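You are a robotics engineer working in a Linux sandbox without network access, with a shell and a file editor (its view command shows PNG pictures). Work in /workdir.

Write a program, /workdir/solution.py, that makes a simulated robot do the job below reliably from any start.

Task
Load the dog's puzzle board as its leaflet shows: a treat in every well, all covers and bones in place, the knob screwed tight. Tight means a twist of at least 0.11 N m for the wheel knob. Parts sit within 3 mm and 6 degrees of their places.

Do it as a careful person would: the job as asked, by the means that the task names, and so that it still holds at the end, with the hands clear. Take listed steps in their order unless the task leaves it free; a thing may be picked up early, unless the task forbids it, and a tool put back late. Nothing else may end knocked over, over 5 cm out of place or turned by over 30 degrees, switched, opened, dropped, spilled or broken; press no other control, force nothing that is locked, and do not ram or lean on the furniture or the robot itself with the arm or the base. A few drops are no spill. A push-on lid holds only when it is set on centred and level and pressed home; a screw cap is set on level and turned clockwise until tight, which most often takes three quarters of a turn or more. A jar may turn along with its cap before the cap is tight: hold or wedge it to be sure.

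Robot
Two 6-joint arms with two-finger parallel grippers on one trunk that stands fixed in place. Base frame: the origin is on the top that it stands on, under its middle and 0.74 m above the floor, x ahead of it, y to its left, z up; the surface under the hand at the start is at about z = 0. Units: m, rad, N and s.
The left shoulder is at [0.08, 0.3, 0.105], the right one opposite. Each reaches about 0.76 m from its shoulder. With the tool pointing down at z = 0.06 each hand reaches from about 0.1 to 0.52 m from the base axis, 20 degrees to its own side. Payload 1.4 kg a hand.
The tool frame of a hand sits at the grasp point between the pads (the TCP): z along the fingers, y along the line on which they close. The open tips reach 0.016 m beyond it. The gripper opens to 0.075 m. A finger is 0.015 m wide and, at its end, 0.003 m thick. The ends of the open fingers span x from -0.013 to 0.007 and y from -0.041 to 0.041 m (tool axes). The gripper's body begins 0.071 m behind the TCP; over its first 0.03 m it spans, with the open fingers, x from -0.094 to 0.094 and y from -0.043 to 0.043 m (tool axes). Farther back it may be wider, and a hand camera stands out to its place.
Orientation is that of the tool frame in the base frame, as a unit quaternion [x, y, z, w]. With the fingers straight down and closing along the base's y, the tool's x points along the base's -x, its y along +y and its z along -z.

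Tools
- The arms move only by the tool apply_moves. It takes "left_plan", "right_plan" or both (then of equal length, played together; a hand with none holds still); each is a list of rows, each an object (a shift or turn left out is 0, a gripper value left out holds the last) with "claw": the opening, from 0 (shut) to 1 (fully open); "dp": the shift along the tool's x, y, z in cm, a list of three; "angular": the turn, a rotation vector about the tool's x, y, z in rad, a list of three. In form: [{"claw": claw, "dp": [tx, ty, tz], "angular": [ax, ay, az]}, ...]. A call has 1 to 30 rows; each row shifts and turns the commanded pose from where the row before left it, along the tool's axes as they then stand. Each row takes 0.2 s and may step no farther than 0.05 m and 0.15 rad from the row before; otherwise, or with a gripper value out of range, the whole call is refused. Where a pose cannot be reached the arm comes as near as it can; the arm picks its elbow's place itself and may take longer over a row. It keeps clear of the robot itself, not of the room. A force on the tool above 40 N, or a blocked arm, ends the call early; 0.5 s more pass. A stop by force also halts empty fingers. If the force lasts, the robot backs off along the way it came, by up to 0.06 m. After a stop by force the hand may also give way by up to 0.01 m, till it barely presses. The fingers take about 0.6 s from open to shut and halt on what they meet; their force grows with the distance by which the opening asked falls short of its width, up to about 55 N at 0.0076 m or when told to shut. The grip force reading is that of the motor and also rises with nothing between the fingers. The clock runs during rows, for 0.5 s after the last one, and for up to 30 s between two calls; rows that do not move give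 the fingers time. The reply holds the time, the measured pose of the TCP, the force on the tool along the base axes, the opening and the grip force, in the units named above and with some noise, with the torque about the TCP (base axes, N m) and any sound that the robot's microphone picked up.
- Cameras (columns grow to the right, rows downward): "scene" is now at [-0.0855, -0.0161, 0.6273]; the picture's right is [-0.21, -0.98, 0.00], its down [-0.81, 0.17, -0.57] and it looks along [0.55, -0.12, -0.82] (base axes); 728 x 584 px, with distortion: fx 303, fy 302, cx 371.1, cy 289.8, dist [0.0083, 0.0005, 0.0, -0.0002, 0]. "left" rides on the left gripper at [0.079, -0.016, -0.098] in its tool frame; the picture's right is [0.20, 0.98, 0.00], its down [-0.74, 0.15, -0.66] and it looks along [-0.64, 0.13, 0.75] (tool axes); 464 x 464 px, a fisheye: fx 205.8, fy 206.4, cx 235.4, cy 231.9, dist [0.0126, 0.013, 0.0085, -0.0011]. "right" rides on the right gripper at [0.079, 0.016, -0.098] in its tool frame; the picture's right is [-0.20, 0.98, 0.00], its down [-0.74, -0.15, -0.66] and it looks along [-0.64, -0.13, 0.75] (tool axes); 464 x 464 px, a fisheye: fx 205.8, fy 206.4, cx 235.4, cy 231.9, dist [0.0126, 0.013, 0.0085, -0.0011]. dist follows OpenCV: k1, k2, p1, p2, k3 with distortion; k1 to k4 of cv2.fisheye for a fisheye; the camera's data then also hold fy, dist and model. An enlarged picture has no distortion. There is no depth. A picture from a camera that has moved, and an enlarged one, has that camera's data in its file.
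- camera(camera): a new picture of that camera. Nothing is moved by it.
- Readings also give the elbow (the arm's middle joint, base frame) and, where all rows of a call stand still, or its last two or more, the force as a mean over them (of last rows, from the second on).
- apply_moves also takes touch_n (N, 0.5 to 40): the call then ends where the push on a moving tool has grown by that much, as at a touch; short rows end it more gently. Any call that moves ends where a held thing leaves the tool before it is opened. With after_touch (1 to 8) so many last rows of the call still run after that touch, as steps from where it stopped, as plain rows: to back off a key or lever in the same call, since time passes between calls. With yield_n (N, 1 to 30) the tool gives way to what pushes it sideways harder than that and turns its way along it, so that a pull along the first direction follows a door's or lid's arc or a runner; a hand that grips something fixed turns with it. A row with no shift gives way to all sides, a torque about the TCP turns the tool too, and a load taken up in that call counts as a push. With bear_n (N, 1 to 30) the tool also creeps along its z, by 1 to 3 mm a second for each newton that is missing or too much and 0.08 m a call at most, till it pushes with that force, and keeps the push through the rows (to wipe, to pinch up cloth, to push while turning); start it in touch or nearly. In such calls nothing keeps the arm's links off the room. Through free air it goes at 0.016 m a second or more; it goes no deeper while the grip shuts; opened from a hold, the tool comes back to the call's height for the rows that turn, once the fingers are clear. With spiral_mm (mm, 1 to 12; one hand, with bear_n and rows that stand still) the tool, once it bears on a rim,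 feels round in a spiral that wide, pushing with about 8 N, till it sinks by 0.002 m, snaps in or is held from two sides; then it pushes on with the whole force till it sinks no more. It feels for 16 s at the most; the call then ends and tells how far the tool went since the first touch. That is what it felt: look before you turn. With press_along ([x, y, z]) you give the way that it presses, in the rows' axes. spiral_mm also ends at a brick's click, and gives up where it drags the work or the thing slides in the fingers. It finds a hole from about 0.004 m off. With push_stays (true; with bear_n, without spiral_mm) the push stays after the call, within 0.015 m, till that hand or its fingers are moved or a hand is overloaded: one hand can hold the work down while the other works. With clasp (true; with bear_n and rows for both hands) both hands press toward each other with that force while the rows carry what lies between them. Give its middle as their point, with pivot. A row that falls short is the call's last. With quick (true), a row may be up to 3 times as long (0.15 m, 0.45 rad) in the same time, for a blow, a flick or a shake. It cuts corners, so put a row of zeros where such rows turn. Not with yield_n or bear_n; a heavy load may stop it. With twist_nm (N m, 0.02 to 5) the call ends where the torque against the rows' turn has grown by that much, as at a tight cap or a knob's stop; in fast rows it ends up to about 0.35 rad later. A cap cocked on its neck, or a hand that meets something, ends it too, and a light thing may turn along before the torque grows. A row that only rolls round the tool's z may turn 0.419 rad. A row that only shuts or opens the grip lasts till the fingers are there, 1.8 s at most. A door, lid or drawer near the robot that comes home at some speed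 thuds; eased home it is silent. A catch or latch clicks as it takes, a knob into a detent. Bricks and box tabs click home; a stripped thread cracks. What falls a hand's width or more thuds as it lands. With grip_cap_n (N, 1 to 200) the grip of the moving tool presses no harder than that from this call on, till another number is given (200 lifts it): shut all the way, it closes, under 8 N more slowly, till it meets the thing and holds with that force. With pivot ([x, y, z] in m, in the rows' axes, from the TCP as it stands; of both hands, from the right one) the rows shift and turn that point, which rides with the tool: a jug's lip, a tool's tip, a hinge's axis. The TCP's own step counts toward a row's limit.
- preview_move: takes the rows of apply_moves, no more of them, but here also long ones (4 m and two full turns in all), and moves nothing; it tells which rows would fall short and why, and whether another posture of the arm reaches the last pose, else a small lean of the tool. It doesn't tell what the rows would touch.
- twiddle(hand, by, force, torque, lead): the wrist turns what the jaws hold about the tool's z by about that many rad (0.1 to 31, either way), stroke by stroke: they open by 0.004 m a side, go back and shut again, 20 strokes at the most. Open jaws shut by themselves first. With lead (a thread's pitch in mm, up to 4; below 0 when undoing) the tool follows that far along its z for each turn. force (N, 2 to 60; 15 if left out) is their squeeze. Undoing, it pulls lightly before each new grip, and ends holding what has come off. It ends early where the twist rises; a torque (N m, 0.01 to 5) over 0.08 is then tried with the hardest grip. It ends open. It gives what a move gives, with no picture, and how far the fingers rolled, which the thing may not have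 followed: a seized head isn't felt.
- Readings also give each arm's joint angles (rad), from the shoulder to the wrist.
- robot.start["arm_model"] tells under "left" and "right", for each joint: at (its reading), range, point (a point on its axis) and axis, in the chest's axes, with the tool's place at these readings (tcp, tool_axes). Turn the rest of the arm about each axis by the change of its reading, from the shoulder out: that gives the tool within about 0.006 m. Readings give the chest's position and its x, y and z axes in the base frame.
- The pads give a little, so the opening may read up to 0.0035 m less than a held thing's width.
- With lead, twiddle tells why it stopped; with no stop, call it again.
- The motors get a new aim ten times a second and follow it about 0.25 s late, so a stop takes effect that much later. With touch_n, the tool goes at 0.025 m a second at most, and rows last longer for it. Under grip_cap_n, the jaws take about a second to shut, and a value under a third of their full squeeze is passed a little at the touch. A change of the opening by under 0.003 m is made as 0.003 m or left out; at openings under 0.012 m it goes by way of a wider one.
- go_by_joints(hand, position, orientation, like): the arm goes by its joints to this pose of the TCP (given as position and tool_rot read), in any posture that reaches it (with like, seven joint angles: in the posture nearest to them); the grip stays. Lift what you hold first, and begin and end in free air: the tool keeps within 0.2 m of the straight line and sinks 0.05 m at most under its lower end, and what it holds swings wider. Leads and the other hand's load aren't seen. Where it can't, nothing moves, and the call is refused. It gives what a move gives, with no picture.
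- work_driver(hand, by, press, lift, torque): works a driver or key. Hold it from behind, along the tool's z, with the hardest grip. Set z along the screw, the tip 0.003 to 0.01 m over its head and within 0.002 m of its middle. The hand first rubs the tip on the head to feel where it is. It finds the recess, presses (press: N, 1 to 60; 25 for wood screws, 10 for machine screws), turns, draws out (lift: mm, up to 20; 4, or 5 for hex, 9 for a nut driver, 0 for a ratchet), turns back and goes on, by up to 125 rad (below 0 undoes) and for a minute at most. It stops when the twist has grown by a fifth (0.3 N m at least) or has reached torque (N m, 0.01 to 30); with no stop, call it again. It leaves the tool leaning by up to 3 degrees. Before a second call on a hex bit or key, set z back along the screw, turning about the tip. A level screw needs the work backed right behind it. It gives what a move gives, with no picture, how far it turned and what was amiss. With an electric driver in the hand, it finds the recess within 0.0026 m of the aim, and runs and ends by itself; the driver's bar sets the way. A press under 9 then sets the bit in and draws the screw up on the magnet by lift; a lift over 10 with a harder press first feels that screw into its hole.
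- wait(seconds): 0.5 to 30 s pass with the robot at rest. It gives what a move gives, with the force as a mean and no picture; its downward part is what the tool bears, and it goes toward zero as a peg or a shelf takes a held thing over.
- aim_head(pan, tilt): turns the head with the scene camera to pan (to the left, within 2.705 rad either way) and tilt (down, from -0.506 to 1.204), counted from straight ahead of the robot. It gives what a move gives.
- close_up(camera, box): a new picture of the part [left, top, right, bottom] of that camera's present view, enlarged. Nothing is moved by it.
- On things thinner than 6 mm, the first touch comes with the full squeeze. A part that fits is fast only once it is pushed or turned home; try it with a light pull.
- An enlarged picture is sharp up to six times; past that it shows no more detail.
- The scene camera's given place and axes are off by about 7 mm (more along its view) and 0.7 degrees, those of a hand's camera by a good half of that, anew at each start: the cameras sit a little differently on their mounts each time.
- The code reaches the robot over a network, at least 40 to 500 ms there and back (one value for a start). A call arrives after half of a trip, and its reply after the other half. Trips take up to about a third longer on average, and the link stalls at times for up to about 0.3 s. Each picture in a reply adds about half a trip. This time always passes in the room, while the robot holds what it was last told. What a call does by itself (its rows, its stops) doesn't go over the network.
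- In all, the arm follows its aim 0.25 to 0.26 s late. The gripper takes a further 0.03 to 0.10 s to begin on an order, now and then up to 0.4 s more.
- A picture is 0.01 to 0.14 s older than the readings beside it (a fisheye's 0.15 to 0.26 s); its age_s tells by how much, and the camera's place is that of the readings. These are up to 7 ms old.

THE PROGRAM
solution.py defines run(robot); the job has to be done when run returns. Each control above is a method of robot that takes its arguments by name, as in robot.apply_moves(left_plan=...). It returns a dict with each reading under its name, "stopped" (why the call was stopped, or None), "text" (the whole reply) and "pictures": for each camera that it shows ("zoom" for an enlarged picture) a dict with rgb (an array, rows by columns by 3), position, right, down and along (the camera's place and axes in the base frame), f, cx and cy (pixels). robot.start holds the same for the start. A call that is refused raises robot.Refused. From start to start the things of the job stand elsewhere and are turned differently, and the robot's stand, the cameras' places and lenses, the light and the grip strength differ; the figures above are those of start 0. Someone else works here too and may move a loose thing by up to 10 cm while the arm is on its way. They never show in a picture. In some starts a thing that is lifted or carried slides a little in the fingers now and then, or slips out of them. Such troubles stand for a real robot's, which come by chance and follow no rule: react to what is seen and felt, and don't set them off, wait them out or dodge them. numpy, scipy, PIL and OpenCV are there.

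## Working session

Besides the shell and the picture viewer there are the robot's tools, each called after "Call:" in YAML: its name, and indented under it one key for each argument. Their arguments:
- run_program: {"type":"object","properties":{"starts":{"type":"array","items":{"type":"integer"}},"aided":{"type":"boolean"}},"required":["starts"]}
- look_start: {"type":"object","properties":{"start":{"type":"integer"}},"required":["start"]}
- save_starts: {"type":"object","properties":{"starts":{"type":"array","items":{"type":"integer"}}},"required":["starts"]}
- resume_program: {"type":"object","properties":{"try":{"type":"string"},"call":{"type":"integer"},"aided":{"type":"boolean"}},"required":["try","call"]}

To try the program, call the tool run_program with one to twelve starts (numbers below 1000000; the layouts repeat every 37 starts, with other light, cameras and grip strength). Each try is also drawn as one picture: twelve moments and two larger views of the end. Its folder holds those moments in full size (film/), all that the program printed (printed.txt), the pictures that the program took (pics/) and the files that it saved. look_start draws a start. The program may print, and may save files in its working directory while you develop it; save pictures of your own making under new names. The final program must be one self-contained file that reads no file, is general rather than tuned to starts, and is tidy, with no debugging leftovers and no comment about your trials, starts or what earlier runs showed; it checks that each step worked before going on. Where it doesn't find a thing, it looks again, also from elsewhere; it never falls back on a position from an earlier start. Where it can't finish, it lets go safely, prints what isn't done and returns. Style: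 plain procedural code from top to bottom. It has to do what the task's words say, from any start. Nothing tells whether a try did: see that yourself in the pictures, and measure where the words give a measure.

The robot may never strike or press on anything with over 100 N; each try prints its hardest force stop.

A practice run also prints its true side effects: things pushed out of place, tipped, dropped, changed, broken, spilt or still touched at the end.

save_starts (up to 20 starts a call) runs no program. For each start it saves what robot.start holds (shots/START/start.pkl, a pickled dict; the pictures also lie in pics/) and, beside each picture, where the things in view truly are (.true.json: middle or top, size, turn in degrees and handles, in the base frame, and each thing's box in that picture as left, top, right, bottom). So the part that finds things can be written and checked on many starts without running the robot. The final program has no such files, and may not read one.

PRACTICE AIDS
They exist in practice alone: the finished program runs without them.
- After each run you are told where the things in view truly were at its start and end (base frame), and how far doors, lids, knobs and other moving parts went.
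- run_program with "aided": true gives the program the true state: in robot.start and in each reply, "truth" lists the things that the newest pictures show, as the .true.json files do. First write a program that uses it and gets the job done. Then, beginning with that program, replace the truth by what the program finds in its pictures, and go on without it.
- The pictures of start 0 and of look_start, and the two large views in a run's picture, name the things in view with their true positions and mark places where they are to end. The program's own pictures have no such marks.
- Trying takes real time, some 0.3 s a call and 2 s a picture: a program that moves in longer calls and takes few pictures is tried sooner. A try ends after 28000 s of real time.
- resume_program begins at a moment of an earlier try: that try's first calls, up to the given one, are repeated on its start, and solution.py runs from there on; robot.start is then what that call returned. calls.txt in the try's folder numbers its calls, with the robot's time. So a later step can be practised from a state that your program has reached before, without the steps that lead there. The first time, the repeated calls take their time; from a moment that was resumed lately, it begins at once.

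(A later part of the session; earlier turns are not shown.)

View /workdir/pics/treats.png

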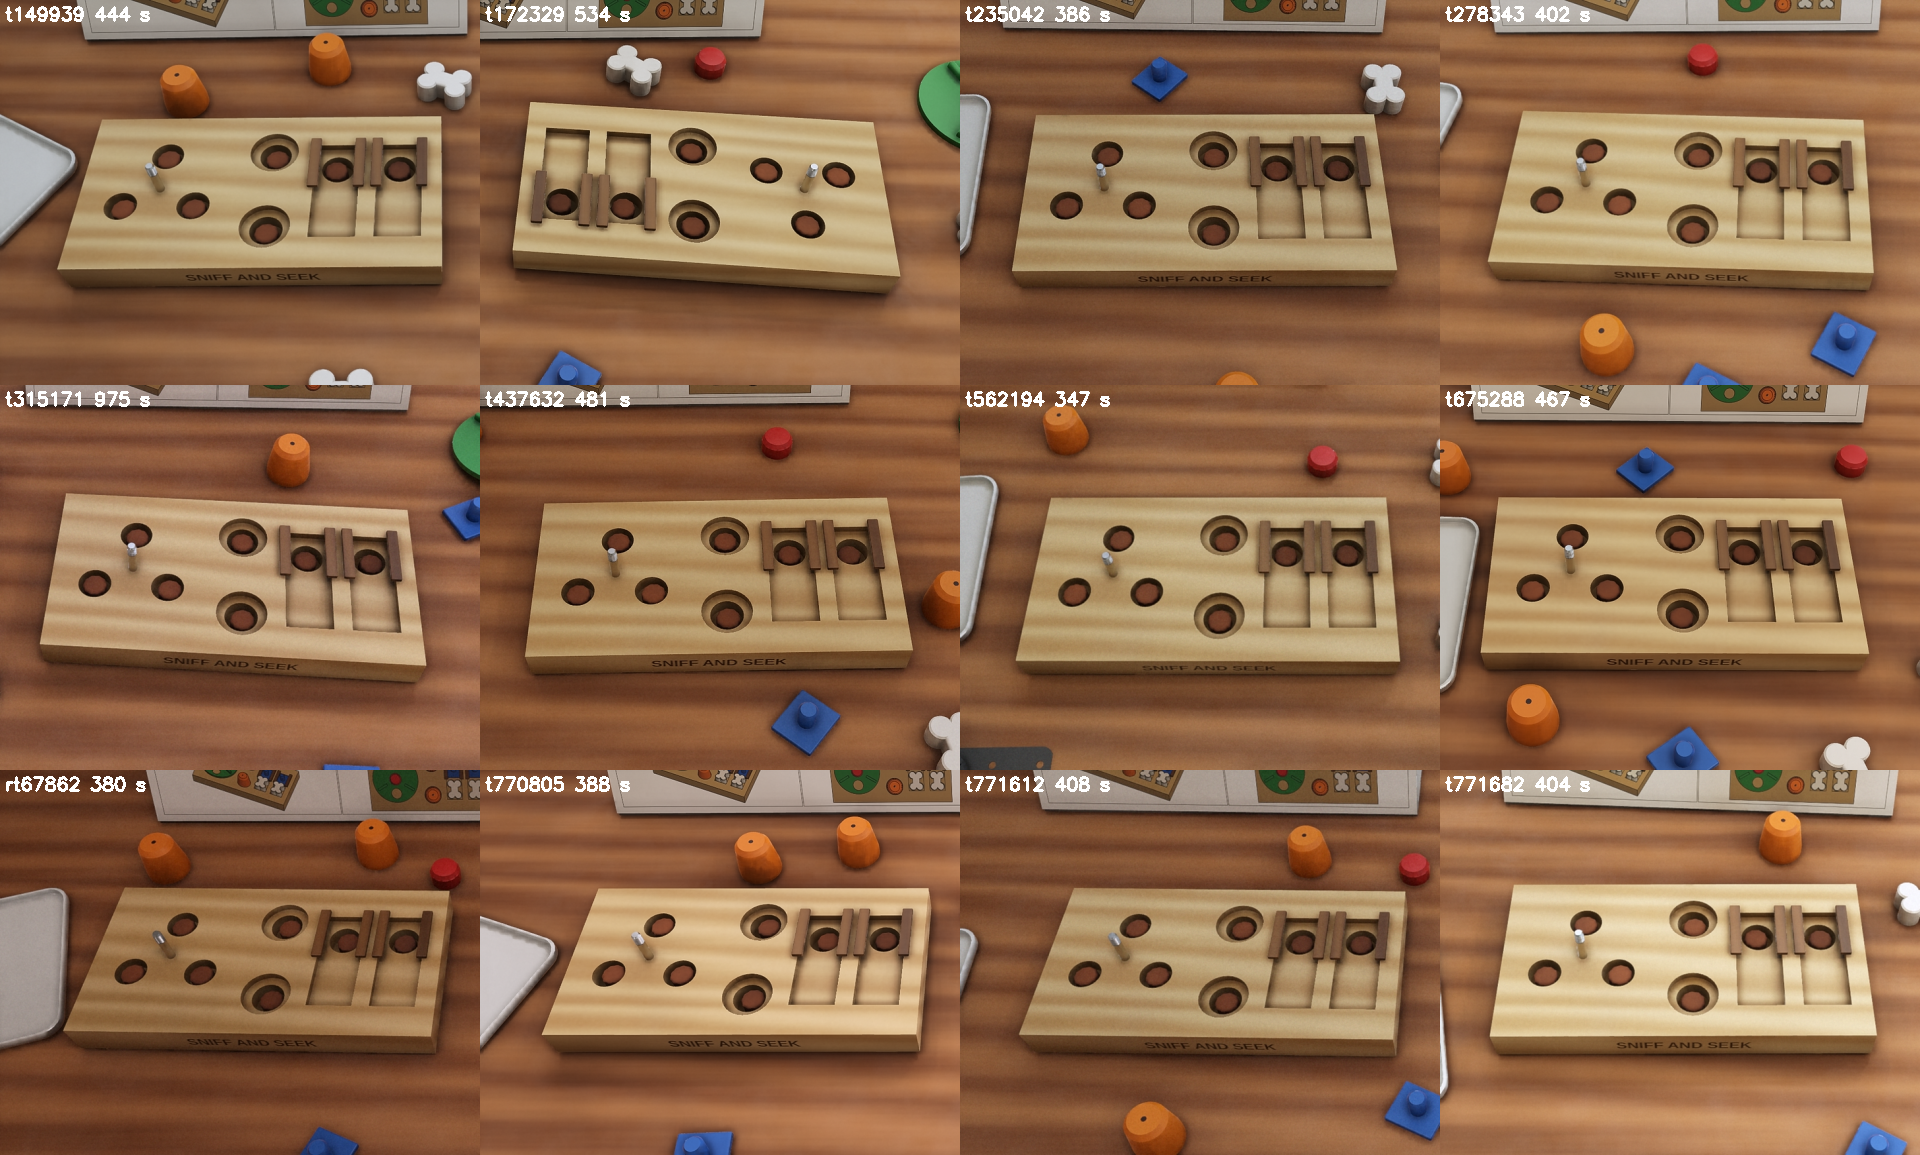

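View /workdir/runs/048_start315171/film.png

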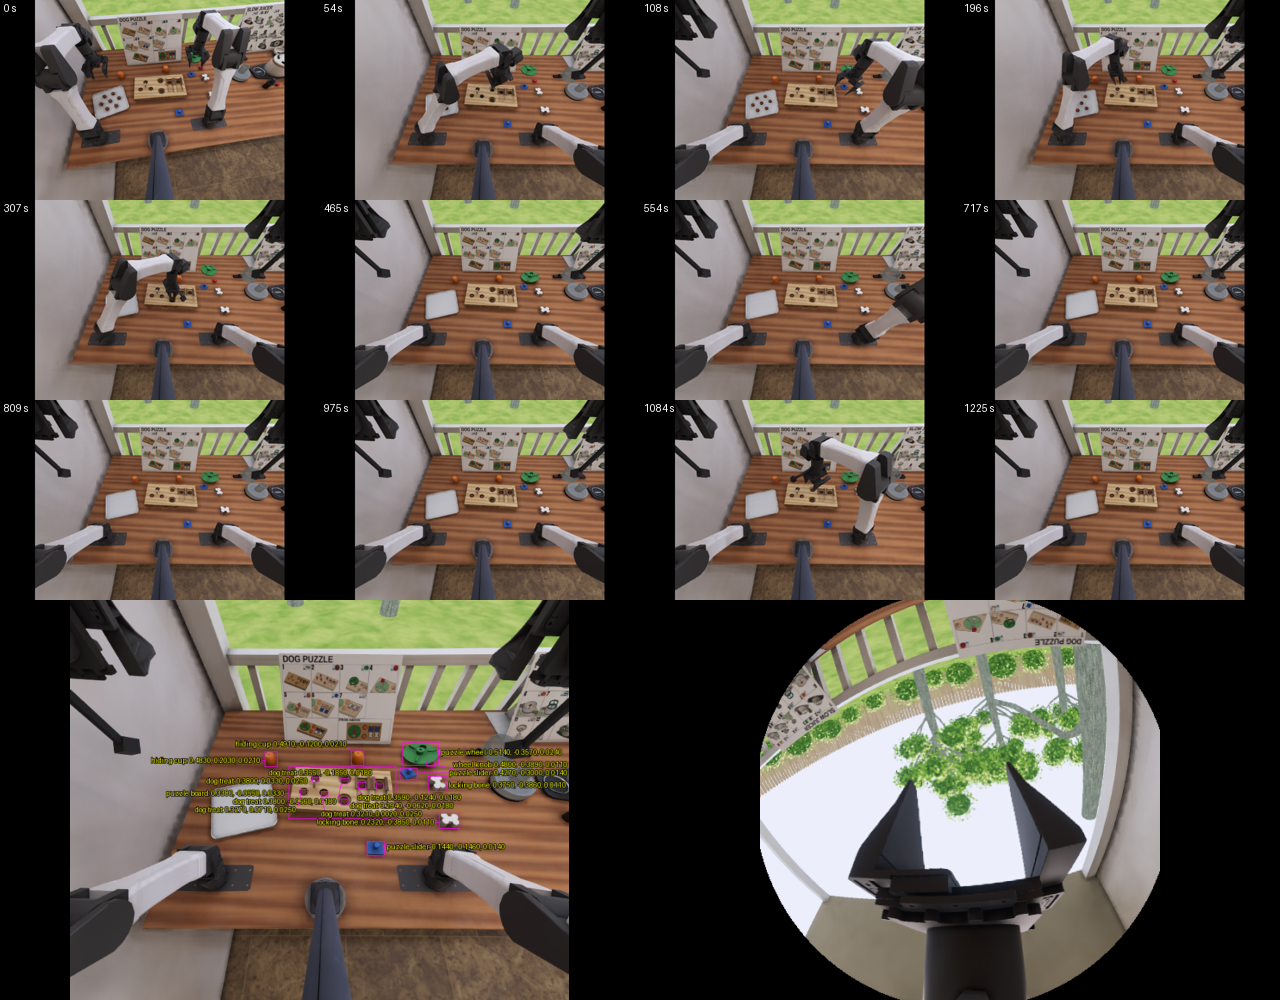

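View /workdir/pics/span.png

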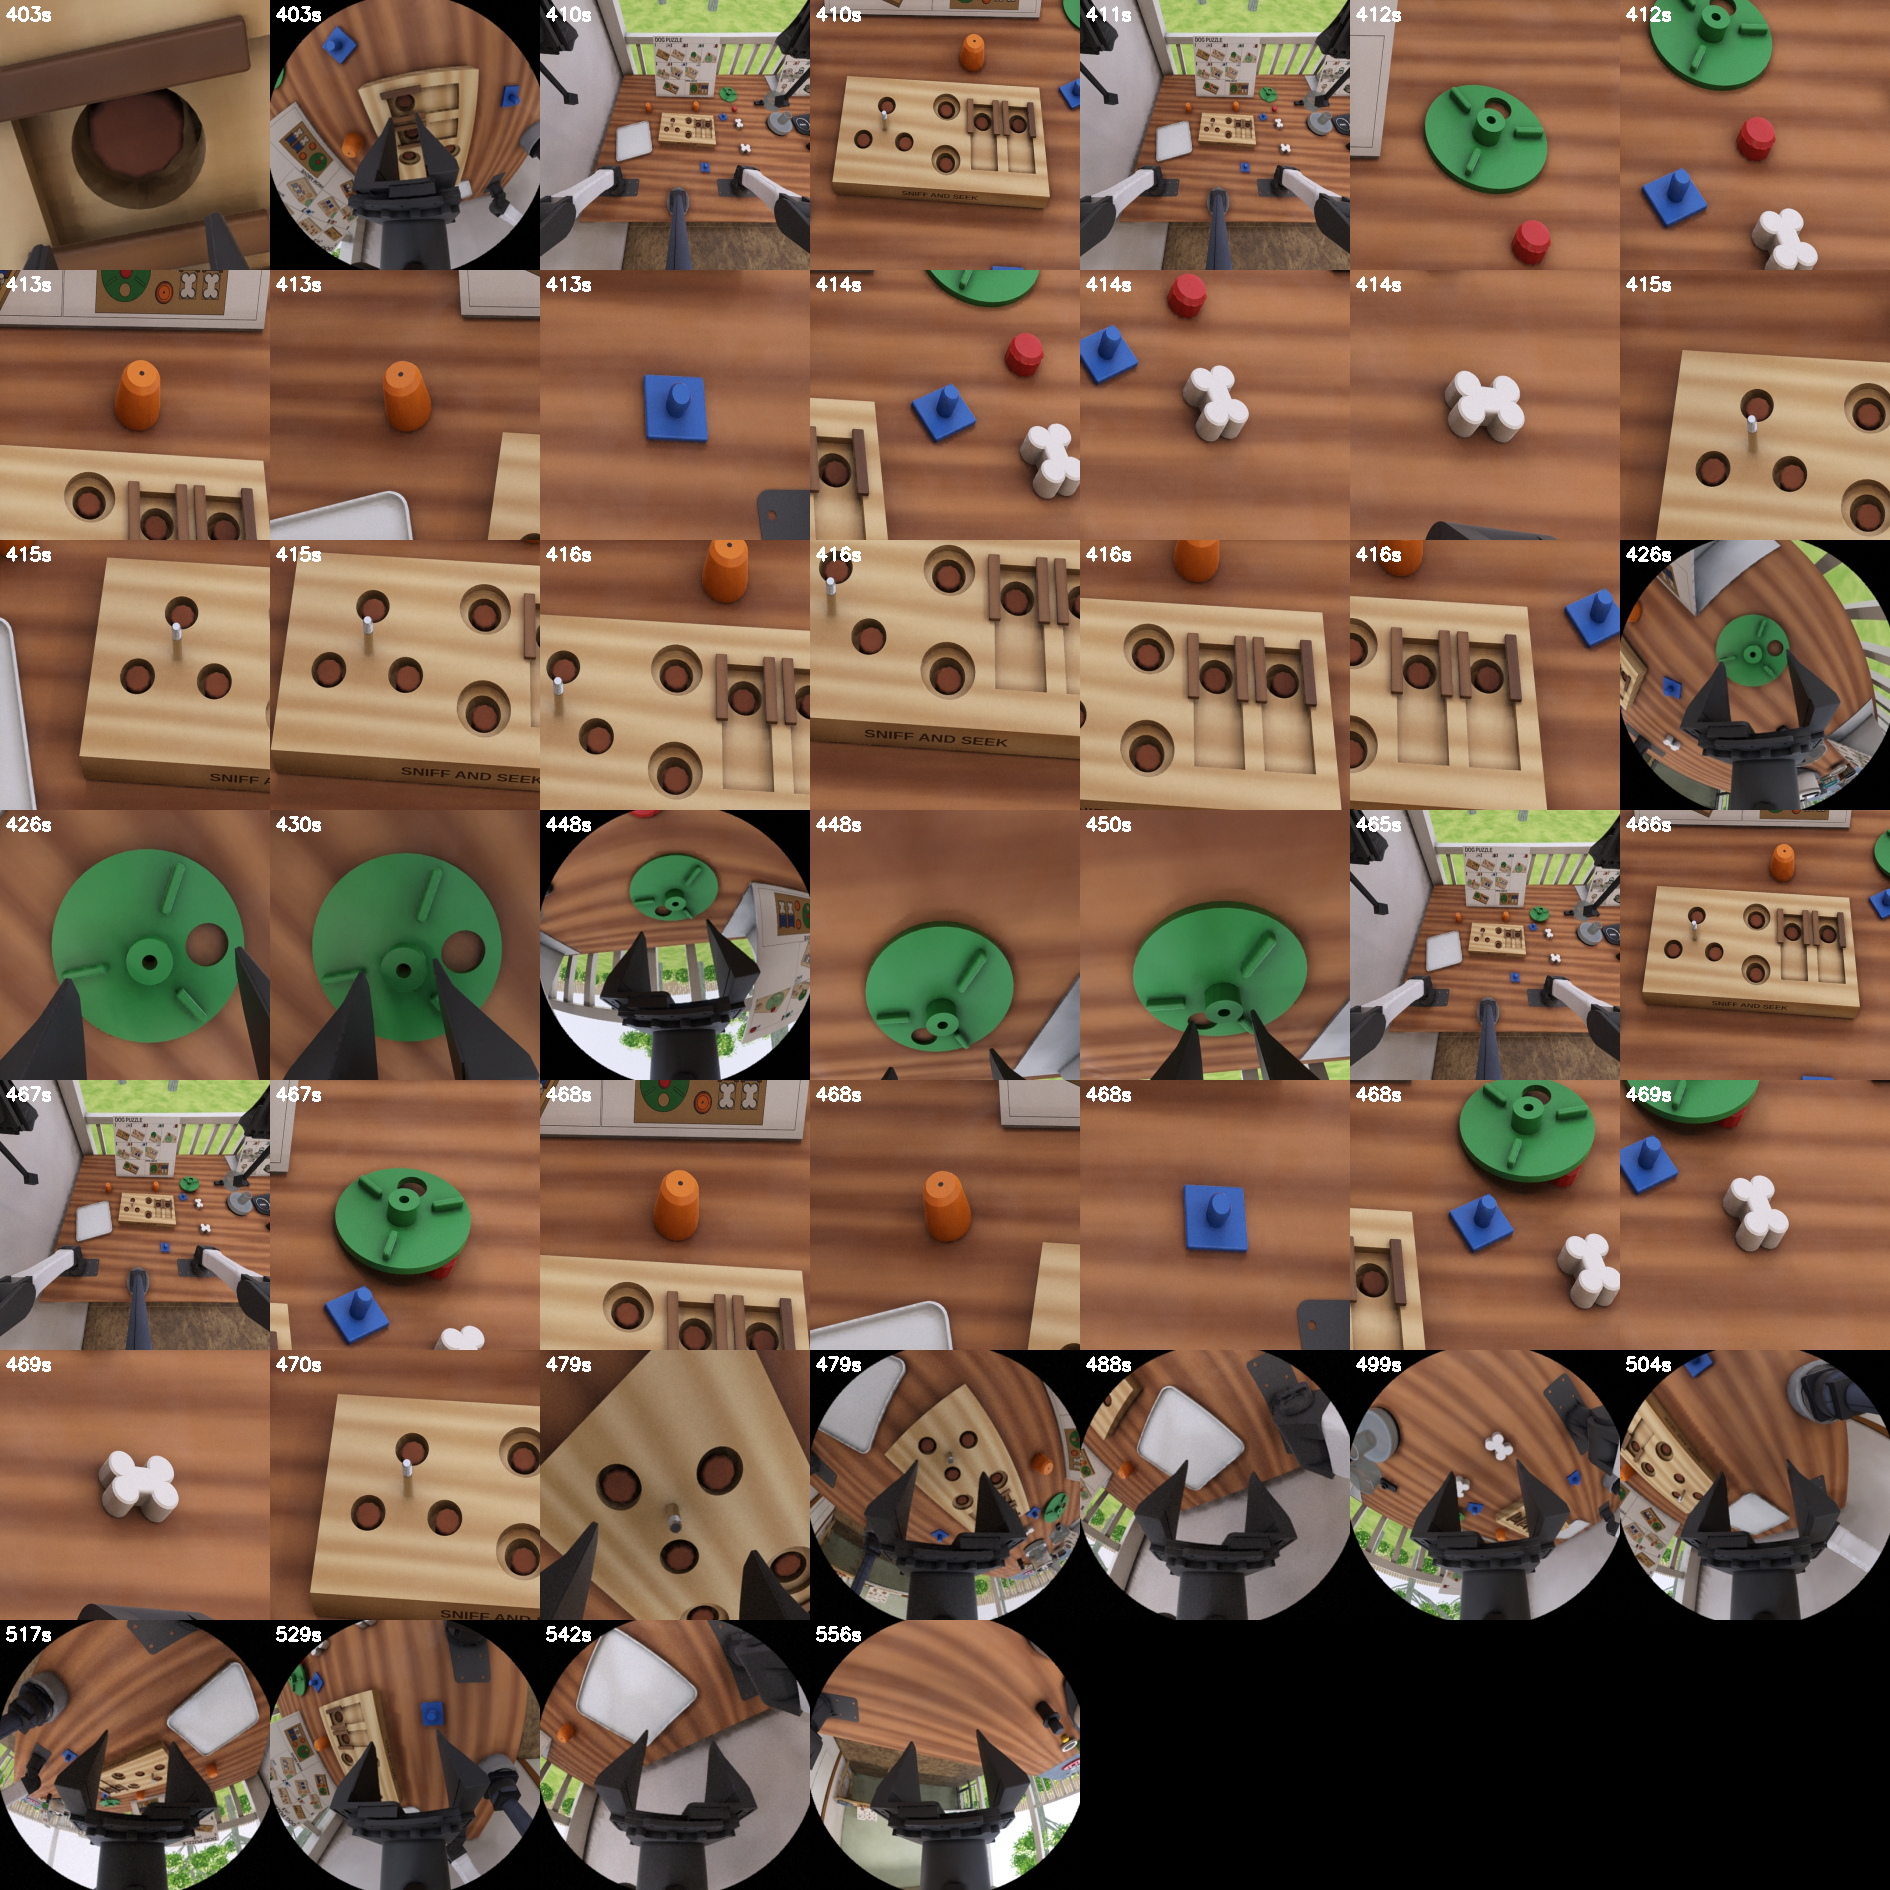

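```bash
cd /workdir && grep -n "^def " src/*.py | cut -c1-140; grep -n "tumbled\|uneven" src/*.py | cut -c1-170
```

```text
src/a_base.py:120:def log(*words):  #DBG
src/a_base.py:123:def keep(S, tag, pic, **more):  #DBG
src/a_base.py:127:def versus(S, kind, T):  #DBG
src/a_base.py:133:def resumed(S):  #DBG
src/a_base.py:139:def checkpoint(S, name):  #DBG
src/a_base.py:149:def rx(a):
src/a_base.py:154:def ry(a):
src/a_base.py:159:def rz(a):
src/a_base.py:164:def pose(rotation, position):
src/a_base.py:171:def shift(x, y, z):
src/a_base.py:175:def raised(T, height):
src/a_base.py:179:def upright(xy, z, yaw=0.0):
src/a_base.py:183:def turned(T, angle):
src/a_base.py:187:def inv(T):
src/a_base.py:191:def apply(T, points):
src/a_base.py:195:def spread_out(poses, points):
src/a_base.py:200:def local(T, xy):
src/a_base.py:205:def twist(v):
src/a_base.py:210:def untwist(T):
src/a_base.py:214:def yaw_of(T):
src/a_base.py:218:def lean_of(T):
src/a_base.py:222:def wrap(angle, period=2 * np.pi):
src/a_base.py:226:def apart(A, B):
src/a_base.py:231:def distance(xy, centre):
src/a_base.py:235:def ramp(value, zero, one):
src/a_base.py:239:def ring(radius, z=0.0, centre=(0.0, 0.0), count=48):
src/a_base.py:244:def box(x, y, z):
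src/a_base.py:250:def links(hand, q, flaws=np.zeros(7)):
src/a_base.py:269:def forward(hand, q):
src/a_base.py:273:def backward(hand, T):
src/a_base.py:291:def joint_room(q):
src/a_base.py:302:def loads(hand, q):
src/a_base.py:316:def true_tool(hand, errors, q, load=None):
src/a_base.py:323:def mount(hand, errors):
src/a_base.py:331:def joints_for(S, hand, T, rounds=3):
src/b_vision.py:3:def develop(raw, gains, camera_pose, fingers=()):
src/b_vision.py:22:def given_pose(raw):
src/b_vision.py:27:def project(pic, points):
src/b_vision.py:42:def pixels(pic, points):
src/b_vision.py:47:def on_level(pic, point, z):
src/b_vision.py:53:def in_view(pic, uv, margin=3):
src/b_vision.py:62:def sample(image, uv):
src/b_vision.py:71:def sort_of(kind):
src/b_vision.py:76:def colour(pic, kind):
src/b_vision.py:104:def outline_colour(pic, kind):
src/b_vision.py:114:def cast_gains(raw):
src/b_vision.py:127:def slope_of(pic, T, points, normals):
src/b_vision.py:136:def across(uv, normals, reach):
src/b_vision.py:144:def strongest(offsets, contrast, weight, reach, least):
src/b_vision.py:156:def align(pics, edges, T, prior, spread, pivot, reaches):
src/b_vision.py:185:def relief(xy, margin=0.0):
src/b_vision.py:200:def behind_board(eye, points):
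src/b_vision.py:210:def board_model():
src/b_vision.py:248:def board_outline(pic, T):
src/b_vision.py:262:def board_edges(pic, T, reach):
src/b_vision.py:286:def board_guesses(pic, T, turn, step):
src/b_vision.py:305:def from_above(pic, image, z, cell, xs=MAP_X, ys=MAP_Y):
src/b_vision.py:312:def spot_slab(pic, evidence, half, z):
src/b_vision.py:329:def shadow(pic, solids):
src/b_vision.py:341:def turned_solid(*profile, centre=(0, 0)):
src/b_vision.py:345:def bevelled_plate(x, y, z):
src/b_vision.py:369:def add_falls():
src/b_vision.py:385:def flatten(T, points):
src/b_vision.py:390:def within(corners, spots, margin):
src/b_vision.py:398:def part_outline(pic, kind, T):
src/b_vision.py:438:def part_edges(pic, kind, T, reach):
src/b_vision.py:463:def hole_turn(pic, T):
src/b_vision.py:474:def fit_part(pic, kind, guesses, spread, pivot=np.eye(4), slack=6 * MM):
src/b_vision.py:509:def fit_standing(pic, kind, xy, z):
src/b_vision.py:522:def fit_askew(pic, kind, guesses, T, fit):
src/b_vision.py:535:def nearest_stance(sort, T):
src/b_vision.py:542:def fit_tumbled(pic, sort, xy, z):
src/b_vision.py:557:def hollow(pic, T):
src/b_vision.py:564:def covers(pic, kind, T, neighbours):
src/b_vision.py:576:def spot_parts(pic, kind, z, xs=MAP_X, ys=MAP_Y):
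src/c_motion.py:3:def finger(side, opening):
src/c_motion.py:9:def hand_points(hand, opening):
src/c_motion.py:18:def envelope(kind, T, margin):
src/c_motion.py:24:def ground(S, xy, margin=0.0):
src/c_motion.py:31:def skyline(S, xy, margin, skip=None):
src/c_motion.py:47:def intrusion(S, hand, points):
src/c_motion.py:59:def wall_gap(S, hand, q, points):
src/c_motion.py:67:def body_gap(hand, q):
src/c_motion.py:90:def strain(S, hand, tools, opening, rise, skip=None, caution=1.0):
src/c_motion.py:120:def order(S, control, **arguments):
src/c_motion.py:132:def reading(S, hand):
src/c_motion.py:136:def joints_now(S, hand):
src/c_motion.py:140:def tool_now(S, hand):
src/c_motion.py:144:def jaws(S, hand, opening, force=200):
src/c_motion.py:151:def unjam(S, hand):
src/c_motion.py:160:def follow(S, hand, path, opening=None, aim=None, **options):
src/c_motion.py:187:def lines(S, hand, corners, pace):
src/c_motion.py:197:def straight(S, hand, T, pace=10 * MM, **options):
src/c_motion.py:201:def press(S, hand, corners, pace=2.5 * MM):
src/c_motion.py:210:def settle(S, hand, T, within=0.7 * MM, tries=4):
src/c_motion.py:229:def through(hand, corners):
src/c_motion.py:242:def above(S, hand, T, height):
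src/c_motion.py:258:def lifted(S, hand, q, height):
src/c_motion.py:264:def travel(S, hand, goal, opening=None):
src/c_motion.py:307:def park(S, hand):
src/d_look.py:3:def photograph(S, camera, points=None):
src/d_look.py:33:def slab(T, half, low, high):
src/d_look.py:37:def move_board(S, T):
src/d_look.py:45:def best_alignment(pic, guesses, spread, reaches):
src/d_look.py:55:def board_from_head(S):
src/d_look.py:71:def board_from_hand(S, pics, near):
src/d_look.py:91:def new_part(kind, T):
src/d_look.py:95:def identify(S, camera, sort, xy, z):
src/d_look.py:125:def loose_parts(S, camera, pic, sort, near, count, reach=None):
src/d_look.py:149:def is_same(part, other):
src/d_look.py:155:def forget(S, part):
src/d_look.py:160:def loose_ones(S, sort):
src/d_look.py:164:def missing(S, sort):
src/d_look.py:169:def map_clutter(S, pic):
src/d_look.py:186:def survey(S, trusted=None):
src/d_look.py:209:def viewpoints(S, hand, points, count):
src/d_look.py:231:def view_from(S, hand, posture):
src/d_look.py:237:def search(S, sort):
src/d_look.py:250:def same_way(kind, T, like):
src/d_look.py:255:def near(S, part, place):
src/d_look.py:261:def filled(S, place):
src/d_look.py:265:def sits(kind, T, rest):
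src/d_look.py:273:def lying(S, camera, place):
src/d_look.py:295:def inspect(S, camera, place):
src/d_look.py:310:def look_at(S, place):
src/d_look.py:322:def fit_errors(S, hands, views):
src/d_look.py:345:def board_views(S, hand):
src/d_look.py:364:def calibrate(S):
src/e_task.py:12:def places():
src/e_task.py:33:def grips(kind):
src/e_task.py:48:def grip_width(kind, grip):
src/e_task.py:53:def like_turns(kind):
src/e_task.py:58:def clearing(kind):
src/e_task.py:63:def grip_strain(S, hand, part, T, gap=FINGER_GAP, rise=0.0):
src/e_task.py:76:def place_strain(S, hand, part, place):
src/e_task.py:88:def best_grip(kind, taking, giving):
src/e_task.py:95:def free_spots(S, part):
src/e_task.py:115:def tippings(hand, kind, grip):
src/e_task.py:132:def plan(S, part, place):
src/e_task.py:162:def choose(S, place):
src/e_task.py:176:def best_turn(S, hand, part, poses):
src/e_task.py:189:def withdraw(S, hand, rise):
src/e_task.py:197:def find_again(S, hand, part):
src/e_task.py:216:def take_hold(S, hand, part, grip):
src/e_task.py:244:def holding(S, hand):
src/e_task.py:258:def measure_held(S, hand, zoom, least=0.0):
src/e_task.py:286:def let_go(S, hand, gap=3 * MM):
src/e_task.py:295:def lower_to(S, hand, tool):
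src/e_task.py:302:def set_down(S, hand, spot):
src/e_task.py:318:def stand_up(S, hand):
src/e_task.py:334:def put_aside(S, hand):
src/e_task.py:347:def sight(S, hand, target, least=0.0):
src/e_task.py:363:def line_up(S, hand, over, play):
src/e_task.py:382:def sink(S, hand, board, target, enough):
src/e_task.py:415:def fit_in(S, hand, place):
src/e_task.py:451:def caught(S, part, place):
src/e_task.py:460:def slide(S, hand, goal):
src/e_task.py:476:def push_home(S, hand):
src/e_task.py:484:def stroke_yaws(S, hand, yaw):
src/e_task.py:494:def turn_knob(S, hand, tools, limit=None):
src/e_task.py:512:def screw_on(S, hand):
src/e_task.py:548:def spin_wheel(S, place, part):
src/e_task.py:577:def attempt(S, place, part, hand, grip, spot):
src/e_task.py:612:def load(S, place):
src/e_task.py:643:def audit(S, stage):
src/e_task.py:660:def prepare(S):
src/e_task.py:678:def run(robot):
src/b_vision.py:542:def fit_tumbled(pic, sort, xy, z):
src/d_look.py:116:    uneven = z > TRAY_FLOOR or sort != 'treat' and ground(S, xy[None], PARTS[sort]['radius'])[0] > 0
src/d_look.py:117:    if uneven and fits[best] < FULL_FIT:
src/d_look.py:118:        kind, T, fit = fit_tumbled(zoom, sort, xy, z)
src/d_look.py:119:        log('    tumbled', kind, camera, fit, lean_of(T) / DEG, versus(S, kind, T)); keep(S, 'spot', zoom, kind=kind, T=T, fit=fit, xy=xy, z=z) if fit >
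```

```bash
cd /workdir && sed -n 88,320p src/d_look.py
```

```text
    return eye @ T


def new_part(kind, T):
    return dict(kind=kind, pose=T, place=None, grip=None)


def identify(S, camera, sort, xy, z):
    """The part of a sort that a camera sees near xy at height z, upright, fallen over or askew; or None.

    To count as fallen it has to fit clearly better, unless it is known to lie so."""
    known = [part['kind'] for part in loose_ones(S, sort)
             if distance(xy, part['pose'][:2, 3]) < 2 * PARTS[sort]['radius']]
    zoom = photograph(S, camera, np.vstack([envelope(kind, upright(xy, z), 12 * MM) for kind in [sort] + known]))
    poses, fits = {}, {}

    def merit(kind):
        return fits[kind] - 0.12 * (kind in FALLS and kind not in known)

    for kind in PARTS:
        if sort_of(kind) == sort and (sort == 'knob' or all(merit(other) < FULL_FIT for other in fits)):
            T, fit = fit_standing(zoom, kind, xy, z)
            level = max(T[2, 3], z - 2 * MM)
            poses[kind], fits[kind] = upright(on_level(zoom, T[:3, 3], level), level, yaw_of(T)), fit
            log('    spot', kind, camera, xy / MM, z / MM, 'fit', fit, versus(S, kind, T)); keep(S, 'spot', zoom, kind=kind, T=T, fit=fit, xy=xy, z=z) if kind == sort or fit > 0.45 else None  #DBG
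    if sort == 'knob':
        del fits['knob' if hollow(zoom, poses['knob on its head']) else 'knob on its head']
    best = max(fits, key=merit)
    uneven = z > TRAY_FLOOR or sort != 'treat' and ground(S, xy[None], PARTS[sort]['radius'])[0] > 0
    if uneven and fits[best] < FULL_FIT:
        kind, T, fit = fit_tumbled(zoom, sort, xy, z)
        log('    tumbled', kind, camera, fit, lean_of(T) / DEG, versus(S, kind, T)); keep(S, 'spot', zoom, kind=kind, T=T, fit=fit, xy=xy, z=z) if fit > 0.6 else None  #DBG
        if fit > max(fits[best] + 0.15, CLOSE_FIT):
            return new_part(kind, T)
    return new_part(best, poses[best]) if merit(best) > GOOD_FIT else None


def loose_parts(S, camera, pic, sort, near, count, reach=None):
    """Up to count loose parts of a sort that a picture shows, within reach of the place near."""
    radius = PARTS[sort]['radius']
    xs, ys = (MAP_X, MAP_Y) if reach is None else [(at - reach - radius, at + reach + radius) for at in near]
    spots = []
    for level in (0.0, BOARD_TOP):
        for score, xy in spot_parts(pic, sort, level, xs, ys):
            on_board = (abs(local(S['board'], xy)) < BOARD_HALF).all()
            z = ground(S, xy[None], 0.5 * radius)[0]
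            z = z if on_board or z <= TRAY_RIM else 0.0
            taken = any(part['place'] and part['kind'] == sort and distance(xy, part['pose'][:2, 3]) < 1.3 * radius
                        for part in S['parts'])
            if on_board == (level > 0) and not taken:
                on_tray = sort == 'treat' and (z > 0 or on_board)
                spots.append((score + 0.5 * on_tray - distance(xy, near) * (0.4 if reach is None else 6), xy, z))
    found = []
    for _, xy, z in sorted(spots, key=lambda spot: -spot[0])[:count + 4]:
        if len(found) < count and all(distance(xy, other['pose'][:2, 3]) > radius for other in found):
            part = identify(S, camera, sort, xy, z)
            if part and not any(is_same(part, other) for other in found):
                found.append(part)
    return found


def is_same(part, other):
    """Whether two sightings are of one and the same part."""
    sort = sort_of(part['kind'])
    return sort_of(other['kind']) == sort and apart(part['pose'], other['pose']) < 1.4 * PARTS[sort]['radius']


def forget(S, part):
    """Strikes a part that isn't where it was from the list."""
    S['parts'] = [other for other in S['parts'] if other is not part]


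def loose_ones(S, sort):
    return [part for part in S['parts'] if sort_of(part['kind']) == sort and not part['place']]


def missing(S, sort):
    """How many parts of a sort are not accounted for."""
    return max(PARTS[sort]['count'] - sum(sort_of(part['kind']) == sort for part in S['parts']), 0)


def map_clutter(S, pic):
    """Maps how deep each spot of the table lies inside anything that is no thing of the job."""
    known = [slab(S['board'], BOARD_HALF + 5 * MM, -BOARD_TOP, 0), slab(S['tray'], TRAY_HALF + 10 * MM, 0, TRAY_RIM)]
    known += [envelope(part['kind'], part['pose'], 5 * MM) for part in S['parts']]
    bare, places = from_above(pic, np.maximum(colour(pic, 'table'), shadow(pic, known)), 0.0, MAP_CELL)
    strange = cv2.morphologyEx(np.uint8(bare < 0.5), cv2.MORPH_CLOSE, np.ones((3, 3)))
    strange = cv2.morphologyEx(strange, cv2.MORPH_OPEN, np.ones((3, 3))) > 0
    sideways = places[0, :, 1]
    open_top = sideways[(~strange)[(places[:, 0, 0] > 0.2) & (places[:, 0, 0] < 0.55)].mean(0) > 0.25]
    S['walls'] = (min(open_top.min(), -0.385), max(open_top.max(), 0.385))
    regions = ndimage.label(~strange)[0]
    strange |= np.bincount(regions.ravel())[regions] * MAP_CELL ** 2 < 0.03
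    strange &= (places[..., 0] > 0.17) | (abs(places[..., 1]) > 0.38)
    S['clutter'] = (ndimage.distance_transform_edt(strange) - ndimage.distance_transform_edt(~strange)) * MAP_CELL
    log('  walls', S['walls']); keep(S, 'map', pic, clutter=S['clutter'], known=known)  #DBG


def survey(S, trusted=None):
    """Looks over the table with the head camera; the part trusted has just been seen from nearer."""
    if S['out']:
        park(S, S['out'])
    T = board_from_head(S)
    if T is None and S['board'] is None:
        raise Unfinished('the board was not found')
    if T is not None:
        move_board(S, S['head'] @ T)
    pic = photograph(S, 'scene')
    S['tray'] = raised(spot_slab(pic, colour(pic, 'bone'), TRAY_HALF, TRAY_RIM), -TRAY_RIM)
    log('  survey board', versus(S, 'board', S['board']), 'tray', S['tray'][:2, 3] / MM, yaw_of(S['tray']) / DEG)  #DBG
    S['parts'] = [part for part in S['parts'] if part['place'] or part is S['held'] or part is trusted]
    for sort in SORTS:
        count = missing(S, sort)
        again = [part for part in loose_ones(S, sort) if part is trusted]
        if count:
            found = loose_parts(S, 'scene', pic, sort, S['board'][:2, 3], count + len(again))
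            S['parts'] += [part for part in found if not any(is_same(part, other) for other in again)][:count]
    map_clutter(S, pic)
    log('  survey found', {kind: sum(p['kind'] == kind for p in S['parts']) for kind in PARTS if kind in SORTS or any(p['kind'] == kind for p in S['parts'])})  #DBG


def viewpoints(S, hand, points, count):
    """Safe and widely different postures in which the hand's camera has a good view of some points, the best first."""
    dice = S['dice']
    tools = np.array([pose(rz(yaw) @ ry(np.pi - 25 * DEG * tilt) @ rx(15 * DEG * side),
                           [*(points.mean(0)[:2] + 0.3 * np.array([x, y])), 0.145 + 0.02 * z])
                      for yaw, (x, y, z, tilt, side) in zip(dice.uniform(-np.pi, np.pi, 4000),
                                                            dice.uniform(-1, 1, (4000, 5)))])
    tools = tools[joint_room(backward(hand, tools)) > 0.12]
    tools = tools[strain(S, hand, raised(tools, -0.04), FULL_OPENING, 0.04) < 1.2]
    seen = spread_out(np.linalg.inv(tools @ mount(hand, ERRORS_MEAN)), points)
    away = np.linalg.norm(seen, axis=2)
    clear = (seen[..., 2] > 0.6 * away) & (seen[..., 1] < 0.1 * away)
    view = (clear * ramp(away, 0.45, 0.25)).mean(1)
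    postures = backward(hand, tools[np.argsort(-view)[:max(len(view) // 3, count)]])
    chosen = list(postures[:1])
    while 0 < len(chosen) < min(count, len(postures)):
        gaps = np.linalg.norm((postures[:, None] - np.array(chosen)) * [1.5, 1, 1, 1.5, 3, 0.7], axis=2).min(1)
        chosen.append(postures[gaps.argmax()])
    log('  viewpoints', hand, len(view), np.sort(view)[-1:])  #DBG
    return chosen


def view_from(S, hand, posture):
    """Takes an arm to a posture and gives its camera's picture."""
    travel(S, hand, np.clip(posture - S['errors'][hand][:6], JOINT_LOW, JOINT_HIGH), FULL_OPENING)
    return photograph(S, hand)


def search(S, sort):
    """Looks for the missing parts of a sort with the hands all over the table, first behind the arms' feet."""
    for x, y, _ in box((0.14, 0.3, 0.46), (0.36, -0.36, 0, 0.18, -0.18, 0.54, -0.54), [0]):
        hand = 'left' if y > 0 else 'right'
        for posture in viewpoints(S, hand, ring(0.07, 0, (x, y)), 1) if missing(S, sort) else []:
            known = loose_ones(S, sort)
            found = loose_parts(S, hand, view_from(S, hand, posture), sort, (x, y), len(known) + 1, 0.13)
            log('   search', sort, hand, x, y, [part['pose'][:3, 3] / MM for part in found])  #DBG
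            S['parts'] += [part for part in found if not any(is_same(part, other) for other in known)][:missing(S, sort)]


# ---------------------------------------------------------------- looking at a place

def same_way(kind, T, like):
    """The pose T of a part, turned by whole periods so as to lie nearest to the pose like."""
    return turned(T, wrap(yaw_of(T) - yaw_of(like), PARTS[kind]['period']) + yaw_of(like) - yaw_of(T))


def near(S, part, place):
    """Whether a part lies on a place of its kind, or on the way into it."""
    return (part['kind'] == place['kind'] and part['pose'][2, 3] > TRAY_RIM
            and min(apart(part['pose'], S['board'] @ T) for T in place['way']) < PARTS[part['kind']]['radius'])


def filled(S, place):
    return any(part['place'] is place for part in S['parts'])


def sits(kind, T, rest):
    """Whether a part at the pose T lies as it does at the pose rest."""
    off = untwist(inv(rest) @ same_way(kind, T, rest))
    if kind == 'treat':
        return np.hypot(*off[:2]) < WELL_RADIUS - PARTS[kind]['radius'] + 1.5 * MM and off[2] < 4 * MM
    return np.hypot(*off[:2]) < 2.2 * MM and abs(off[2]) < 2.2 * MM and np.linalg.norm(off[3:]) < 4 * DEG


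def lying(S, camera, place):
    """The pose, in the board's frame, of the part that a camera sees on a place or on the way into it; or None."""
    kind, rest = place['kind'], place['rest']
    zoom = photograph(S, camera, np.vstack([envelope(kind, S['board'] @ T, 10 * MM) for T in place['way']]))
    board = S['board'] if camera == 'scene' else board_from_hand(S, [photograph(S, camera), zoom], rest)
    if board is None:
        return None
    zoom['board_pose'] = board
    spread = np.array([5 * MM, 5 * MM, 0.3 * MM, 0.3 * DEG, 0.3 * DEG, 10 * DEG if PARTS[kind]['period'] else 0.01 * DEG])
    T, fit = fit_part(zoom, kind, [board @ rest], spread, slack=4 * MM)
    neighbours = [apply(board @ part['place']['rest'], solid) for part in S['parts'] for solid in SOLIDS[part['kind']]
                  if part['place'] and part['place'] is not place and part['kind'] != 'treat']
    if kind in ('cup', 'slider') and covers(zoom, kind, board @ rest, neighbours):
        along = (inv(board @ rest) @ T)[1, 3] if kind == 'slider' and fit > CLOSE_FIT else 0.0
        log('     covers', fit, untwist(inv(board @ rest) @ T) / np.repeat([MM, DEG], 3))  #DBG
        T, fit = board @ rest @ shift(0, min(along, 0.0), 0), 1.0
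    short_of = place['way'][::4] + [raised(place['release'], h) for h in np.linspace(0, place['lift'], 4)]
    T, fit = fit_askew(zoom, kind, [board @ guess for guess in short_of], T, fit)
    log('     check', camera, place['name'], fit, untwist(inv(board @ rest) @ T) / np.repeat([MM, DEG], 3), versus(S, kind, T)); keep(S, 'check', zoom, kind=kind, T=T, fit=fit, prior=board @ rest)  #DBG
    return inv(board) @ T if fit > GOOD_FIT else None


def inspect(S, camera, place):
    """Looks at a place and lists the part that lies there, as in place if it sits right. Gives that part, or None."""
    kind = place['kind']
    T = lying(S, camera, place)
    S['parts'] = [part for part in S['parts'] if not near(S, part, place)]
    if T is None:
        return None
    part = new_part(kind, S['board'] @ T)
    S['parts'].append(part)
    if sits(kind, T, place['rest']) and (kind != 'knob' or S['tight']):
        part['place'] = place
    if not part['place']: log('   NOT SEATED', place['name'])  #DBG
    return part


def look_at(S, place):
    """Takes either hand over a place, turned a new way each time, and inspects it from there."""
    tools = (S['board'] @ raised(place['rest'], LOOK + RECESS) @ GRIPS[place['kind']]).reshape(-1, 4, 4)
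    costs = np.array([strain(S, hand, tools, FULL_OPENING, 0) for hand in HANDS])
    costs += np.pi - np.arccos(tools[:, 2, 2]) + S['dice'].uniform(0, 0.5, costs.shape)
    side, k = np.unravel_index(costs.argmin(), costs.shape)
    if np.isfinite(costs[side, k]) and travel(S, HANDS[side], above(S, HANDS[side], tools[k], 0), FULL_OPENING):
        inspect(S, HANDS[side], place)


# ---------------------------------------------------------------- learning the arms' errors
```

```bash
cd /workdir && sed -n 470,600p src/b_vision.py; sed -n 18,58p src/c_motion.py
```

```text
        score = score + weight * (sample((1 - colour(pic, 'wheel')) * ~pic['finger'], uv) * in_view(pic, uv)).mean(1)
    return turns[score.argmax() if score.max() > max(0.35, score[0] + 0.08) else 0]


def fit_part(pic, kind, guesses, spread, pivot=np.eye(4), slack=6 * MM):
    """A part's pose in the base frame and the share of its outline that fits.

    Of the guessed poses, each shifted in the picture by up to slack, the best is refined."""
    guesses = [inv(pic['pose']) @ guess for guess in guesses]
    per_m = pic['f'] / np.linalg.norm(guesses[0][:3, 3])
    step = max(1.0, min(slack, PARTS[kind]['radius']) / 8 * per_m)
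    steps = np.arange(-slack * per_m, slack * per_m + 1e-6, step)
    shifts = box(steps, steps, [0])[:, :2]
    own = cv2.GaussianBlur(colour(pic, kind), (0, 0), 0.6 * step)
    free = cv2.erode(np.float32(~pic['finger']), np.ones((5, 5)))
    best, T, prior = -np.inf, guesses[0], guesses[0]
    for guess in guesses:
        points, uv, normals = part_outline(pic, kind, guess)
        if len(points) < 8:
            continue
        inner, outer = (uv[None, ::2] + shifts[:, None] + side * 1.5 * step * normals[::2] for side in (-1, 1))
        scores = ((sample(own, inner) - sample(own, outer)) * sample(free, outer) * in_view(pic, outer)).mean(1)
        if scores.max() > best:
            du, dv = shifts[scores.argmax()] / pic['f']
            best, prior = scores.max(), guess
            T = pose(guess[:3, :3], apply(twist([0, 0, 0, -dv, du, 0]), guess[:3, 3]))

    def edges(pic, T, reach):
        return part_edges(pic, kind, T, reach)

    reaches = [max(2.0, k * step) for k in (3, 2, 1.3)] + [1.6 + 1.5 * PARTS[kind]['rough'] * per_m] * 2
    T, fitting, wanted = align([pic], edges, T, prior, spread, pivot, reaches)
    if kind == 'wheel':
        turn = hole_turn(pic, T)
        T, fitting, wanted = align([pic], edges, T @ turn, prior @ turn, spread, inv(turn) @ pivot, reaches[2:])
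    whole = len(part_outline(pic, kind, T)[0])
    return pic['pose'] @ T, fitting / max(wanted, 0.4 * whole, 20)


def fit_standing(pic, kind, xy, z):
    """The pose of a part that stands level near xy on a surface at height z, and how well it fits.

    Only a bevel tells the top of a bone or knob from its underside, so a fallen one is tried both ways round."""
    shape = PARTS[kind]
    spread = np.array([0.03, 0.03, 1.5 * MM, 0.3 * DEG, 0.3 * DEG, 15 * DEG if shape['period'] else 1e-3])
    guesses = [upright(xy, z, yaw) for yaw in np.arange(0, shape['period'] or 0.1, 12 * DEG)]
    T, _ = fit_part(pic, kind, guesses, spread, slack=max(8 * MM, 0.5 * shape['height']))
    turns = [0, np.pi] if kind in ('bone on its side', 'bone on its end', 'knob on its side') else [0]
    ways = [upright(on_level(pic, T[:3, 3], z), z, yaw_of(T) + turn) for turn in turns]
    return max((fit_part(pic, kind, [way], spread, slack=2 * MM) for way in ways), key=lambda found: found[1])


def fit_askew(pic, kind, guesses, T, fit):
    """Tries guessed poses, leaning every way, against a pose T and its fit. Gives the clearly better pair."""
    shape = PARTS[kind]
    leans = [np.eye(4)] + [twist([0, 0, 9 * DEG * shape['radius'], *axis]) for axis in ring(9 * DEG, count=6)]
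    spread = np.array([0.02, 0.02, 5 * MM, 8 * DEG, 8 * DEG, 15 * DEG if shape['period'] else 1e-3])
    best = (T, fit)
    for lean in leans if fit < FULL_FIT else []:
        other = fit_part(pic, kind, [guess @ lean for guess in guesses], spread, slack=8 * MM)
        if other[1] > max(best[1], fit + 0.15, CLOSE_FIT):
            best = other
    return best


def nearest_stance(sort, T):
    """The kind, and the pose in that kind's frame, that leans least when a part has the pose T."""
    ways = [(kind, turned(T, turn) @ inv(PARTS[kind].get('lie', np.eye(4)))) for kind in PARTS if sort_of(kind) == sort
            for turn in np.arange(0, 359 * DEG, PARTS[sort]['period'] or 5 * DEG)]
    return min(ways, key=lambda way: lean_of(way[1]))


def fit_tumbled(pic, sort, xy, z):
    """The kind and pose of a part that lies any way round near xy on a surface at height z, and how well it fits."""
    shape = PARTS[sort]
    middle = shift(0, 0, (0.2 if sort in ('wheel', 'slider') else 0.5) * shape['height'])
    points = apply(inv(middle), np.vstack(SOLIDS[sort]))
    turns = Rotation.random(1200 if sort in ('slider', 'bone') else 400, 0).as_matrix()
    turns = turns[turns[:, 2, 2] > {'wheel': 0.7, 'bone': -0.1, 'treat': -0.1}.get(sort, -1)]
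    guesses = np.array([pose(R, [*xy, z - 3 * MM - (points @ R[2]).min()]) @ inv(middle) for R in turns])
    spread = np.array([8 * MM, 8 * MM, 8 * MM, 12 * DEG, 12 * DEG, 12 * DEG if shape['period'] else 1e-3])
    found = sorted((fit_part(pic, sort, batch, spread, middle, 12 * MM) for batch in np.array_split(guesses, 25)),
                   key=lambda found: -found[1])
    found = [fit_part(pic, sort, [T], spread, middle, 8 * MM) for T, _ in found[:6]]
    return max(((*nearest_stance(sort, T), fit) for T, fit in found), key=lambda way: way[2] - 0.15 * lean_of(way[1]))


def hollow(pic, T):
    """Whether the dark threaded hole shows in the upper face of a knob that stands at the pose T."""
    core, face = (sample(pic['value'], pixels(pic, apply(T, ring(radius, PARTS['knob']['height'] - 1 * MM)))[None])
                  for radius in (2 * MM, 9 * MM))
    return np.percentile(core, 30) < 0.68 * np.percentile(face, 40)


def covers(pic, kind, T, neighbours):
    """Whether a kind's colour fills the outline of such a part at the pose T and ends there.

    neighbours: the solids of the parts around it, which are left out of account."""
    per_m = pic['f'] / np.linalg.norm(T[:3, 3] - pic['pose'][:3, 3])
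    outside = (ndimage.distance_transform_edt(shadow(pic, [apply(T, solid) for solid in SOLIDS[kind]]) == 0)) / per_m
    free = (shadow(pic, [aside + solid for solid in neighbours for aside in ring(2 * MM, count=4)]) == 0) & ~pic['finger']
    own = (colour(pic, kind) > 0.5) & free
    spill = own & (outside > max(1.5 * MM - 2 / per_m, 0)) & (outside < 4 * MM)
    return (own & (outside == 0)).sum() > 0.45 * (free & (outside == 0)).sum() and spill.sum() < 3 * (MM * per_m) ** 2


def spot_parts(pic, kind, z, xs=MAP_X, ys=MAP_Y):
    """Scores and places of blobs with the colour and size of a part that stands at height z."""
    part = PARTS[kind]
    cell = max(2 * MM, part['radius'] / 10)
    level = z + part['height'] * {'wheel': 0.2, 'slider': 0.25, 'bone': 0.9}.get(kind, 0.5)
    top, places = from_above(pic, colour(pic, kind), level, cell, xs, ys)
    r = np.hypot(*np.meshgrid(*[np.arange(-21, 22) * cell / part['radius']] * 2))
    core, rim = r < 0.8, (r > 1.35) & (r < 1.9)
    score = cv2.filter2D(top, -1, np.float32(core / core.sum() - 1.3 * rim / rim.sum()))
    score = cv2.GaussianBlur(score, (0, 0), 1.0)
    peaks = (score > 0.2) & (score == ndimage.maximum_filter(score, int(2.4 * part['radius'] / cell) | 1))
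    return list(zip(score[peaks], places[peaks]))


def envelope(kind, T, margin):
    """Points round a part at the pose T."""
    shape = PARTS[kind]
    return apply(T, np.vstack([ring(shape['radius'] + margin, z, count=12) for z in (0, shape['height'])]))


def ground(S, xy, margin=0.0):
    """The height of table, tray and board at places in the base frame."""
    height = np.maximum(BOARD_TOP + relief(local(S['board'], xy), margin), 0)
    beyond = (abs(local(S['tray'], xy)) - TRAY_HALF).max(-1) - margin
    return np.maximum(height, np.where(beyond > 0, 0, np.where(beyond > -12 * MM - 2 * margin, TRAY_RIM, TRAY_FLOOR)))


def skyline(S, xy, margin, skip=None):
    """The height of all known things but the part skip, each taken as wider by margin."""
    height = ground(S, xy, margin)
    for part in S['parts']:
        if part is not skip:
            shape = PARTS[part['kind']]
            T = part['pose']
            off = distance(xy, T[:2, 3]) - margin
            steps = [(shape['radius'], shape['height'])]
            if part['kind'] in ('wheel', 'slider'):
                steps = [(shape['radius'], 9 * MM), (shape['width'] / 2, shape['height'])]
            for radius, top in steps:
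                height = np.where(off < radius, np.maximum(height, T[2, 3] + top), height)
    return height


def intrusion(S, hand, points):
    """For each set of points, how deep it reaches over other people's things or into the robot's own room."""
    xy, z = points[..., :2], points[..., 2]
    cells = (xy - [MAP_X[0], MAP_Y[0]]) / MAP_CELL
    strange = sample(S['clutter'], cells[..., ::-1]) + 15 * MM
    other = FOOT['left' if hand == 'right' else 'right']
    parked = 0.075 - np.hypot(np.maximum(xy[..., 0] - np.where(z > 0.3, 0.28, other[0]), 0), xy[..., 1] - other[1])
    own = 0.065 - distance(xy, FOOT[hand])
    mast = 0.05 - np.hypot(xy[..., 0] - 0.01 + 0.2 * z, xy[..., 1])
    return np.maximum(np.max([strange, 3 * parked, 3 * own, 3 * mast], 0).max(-1), 0)
```

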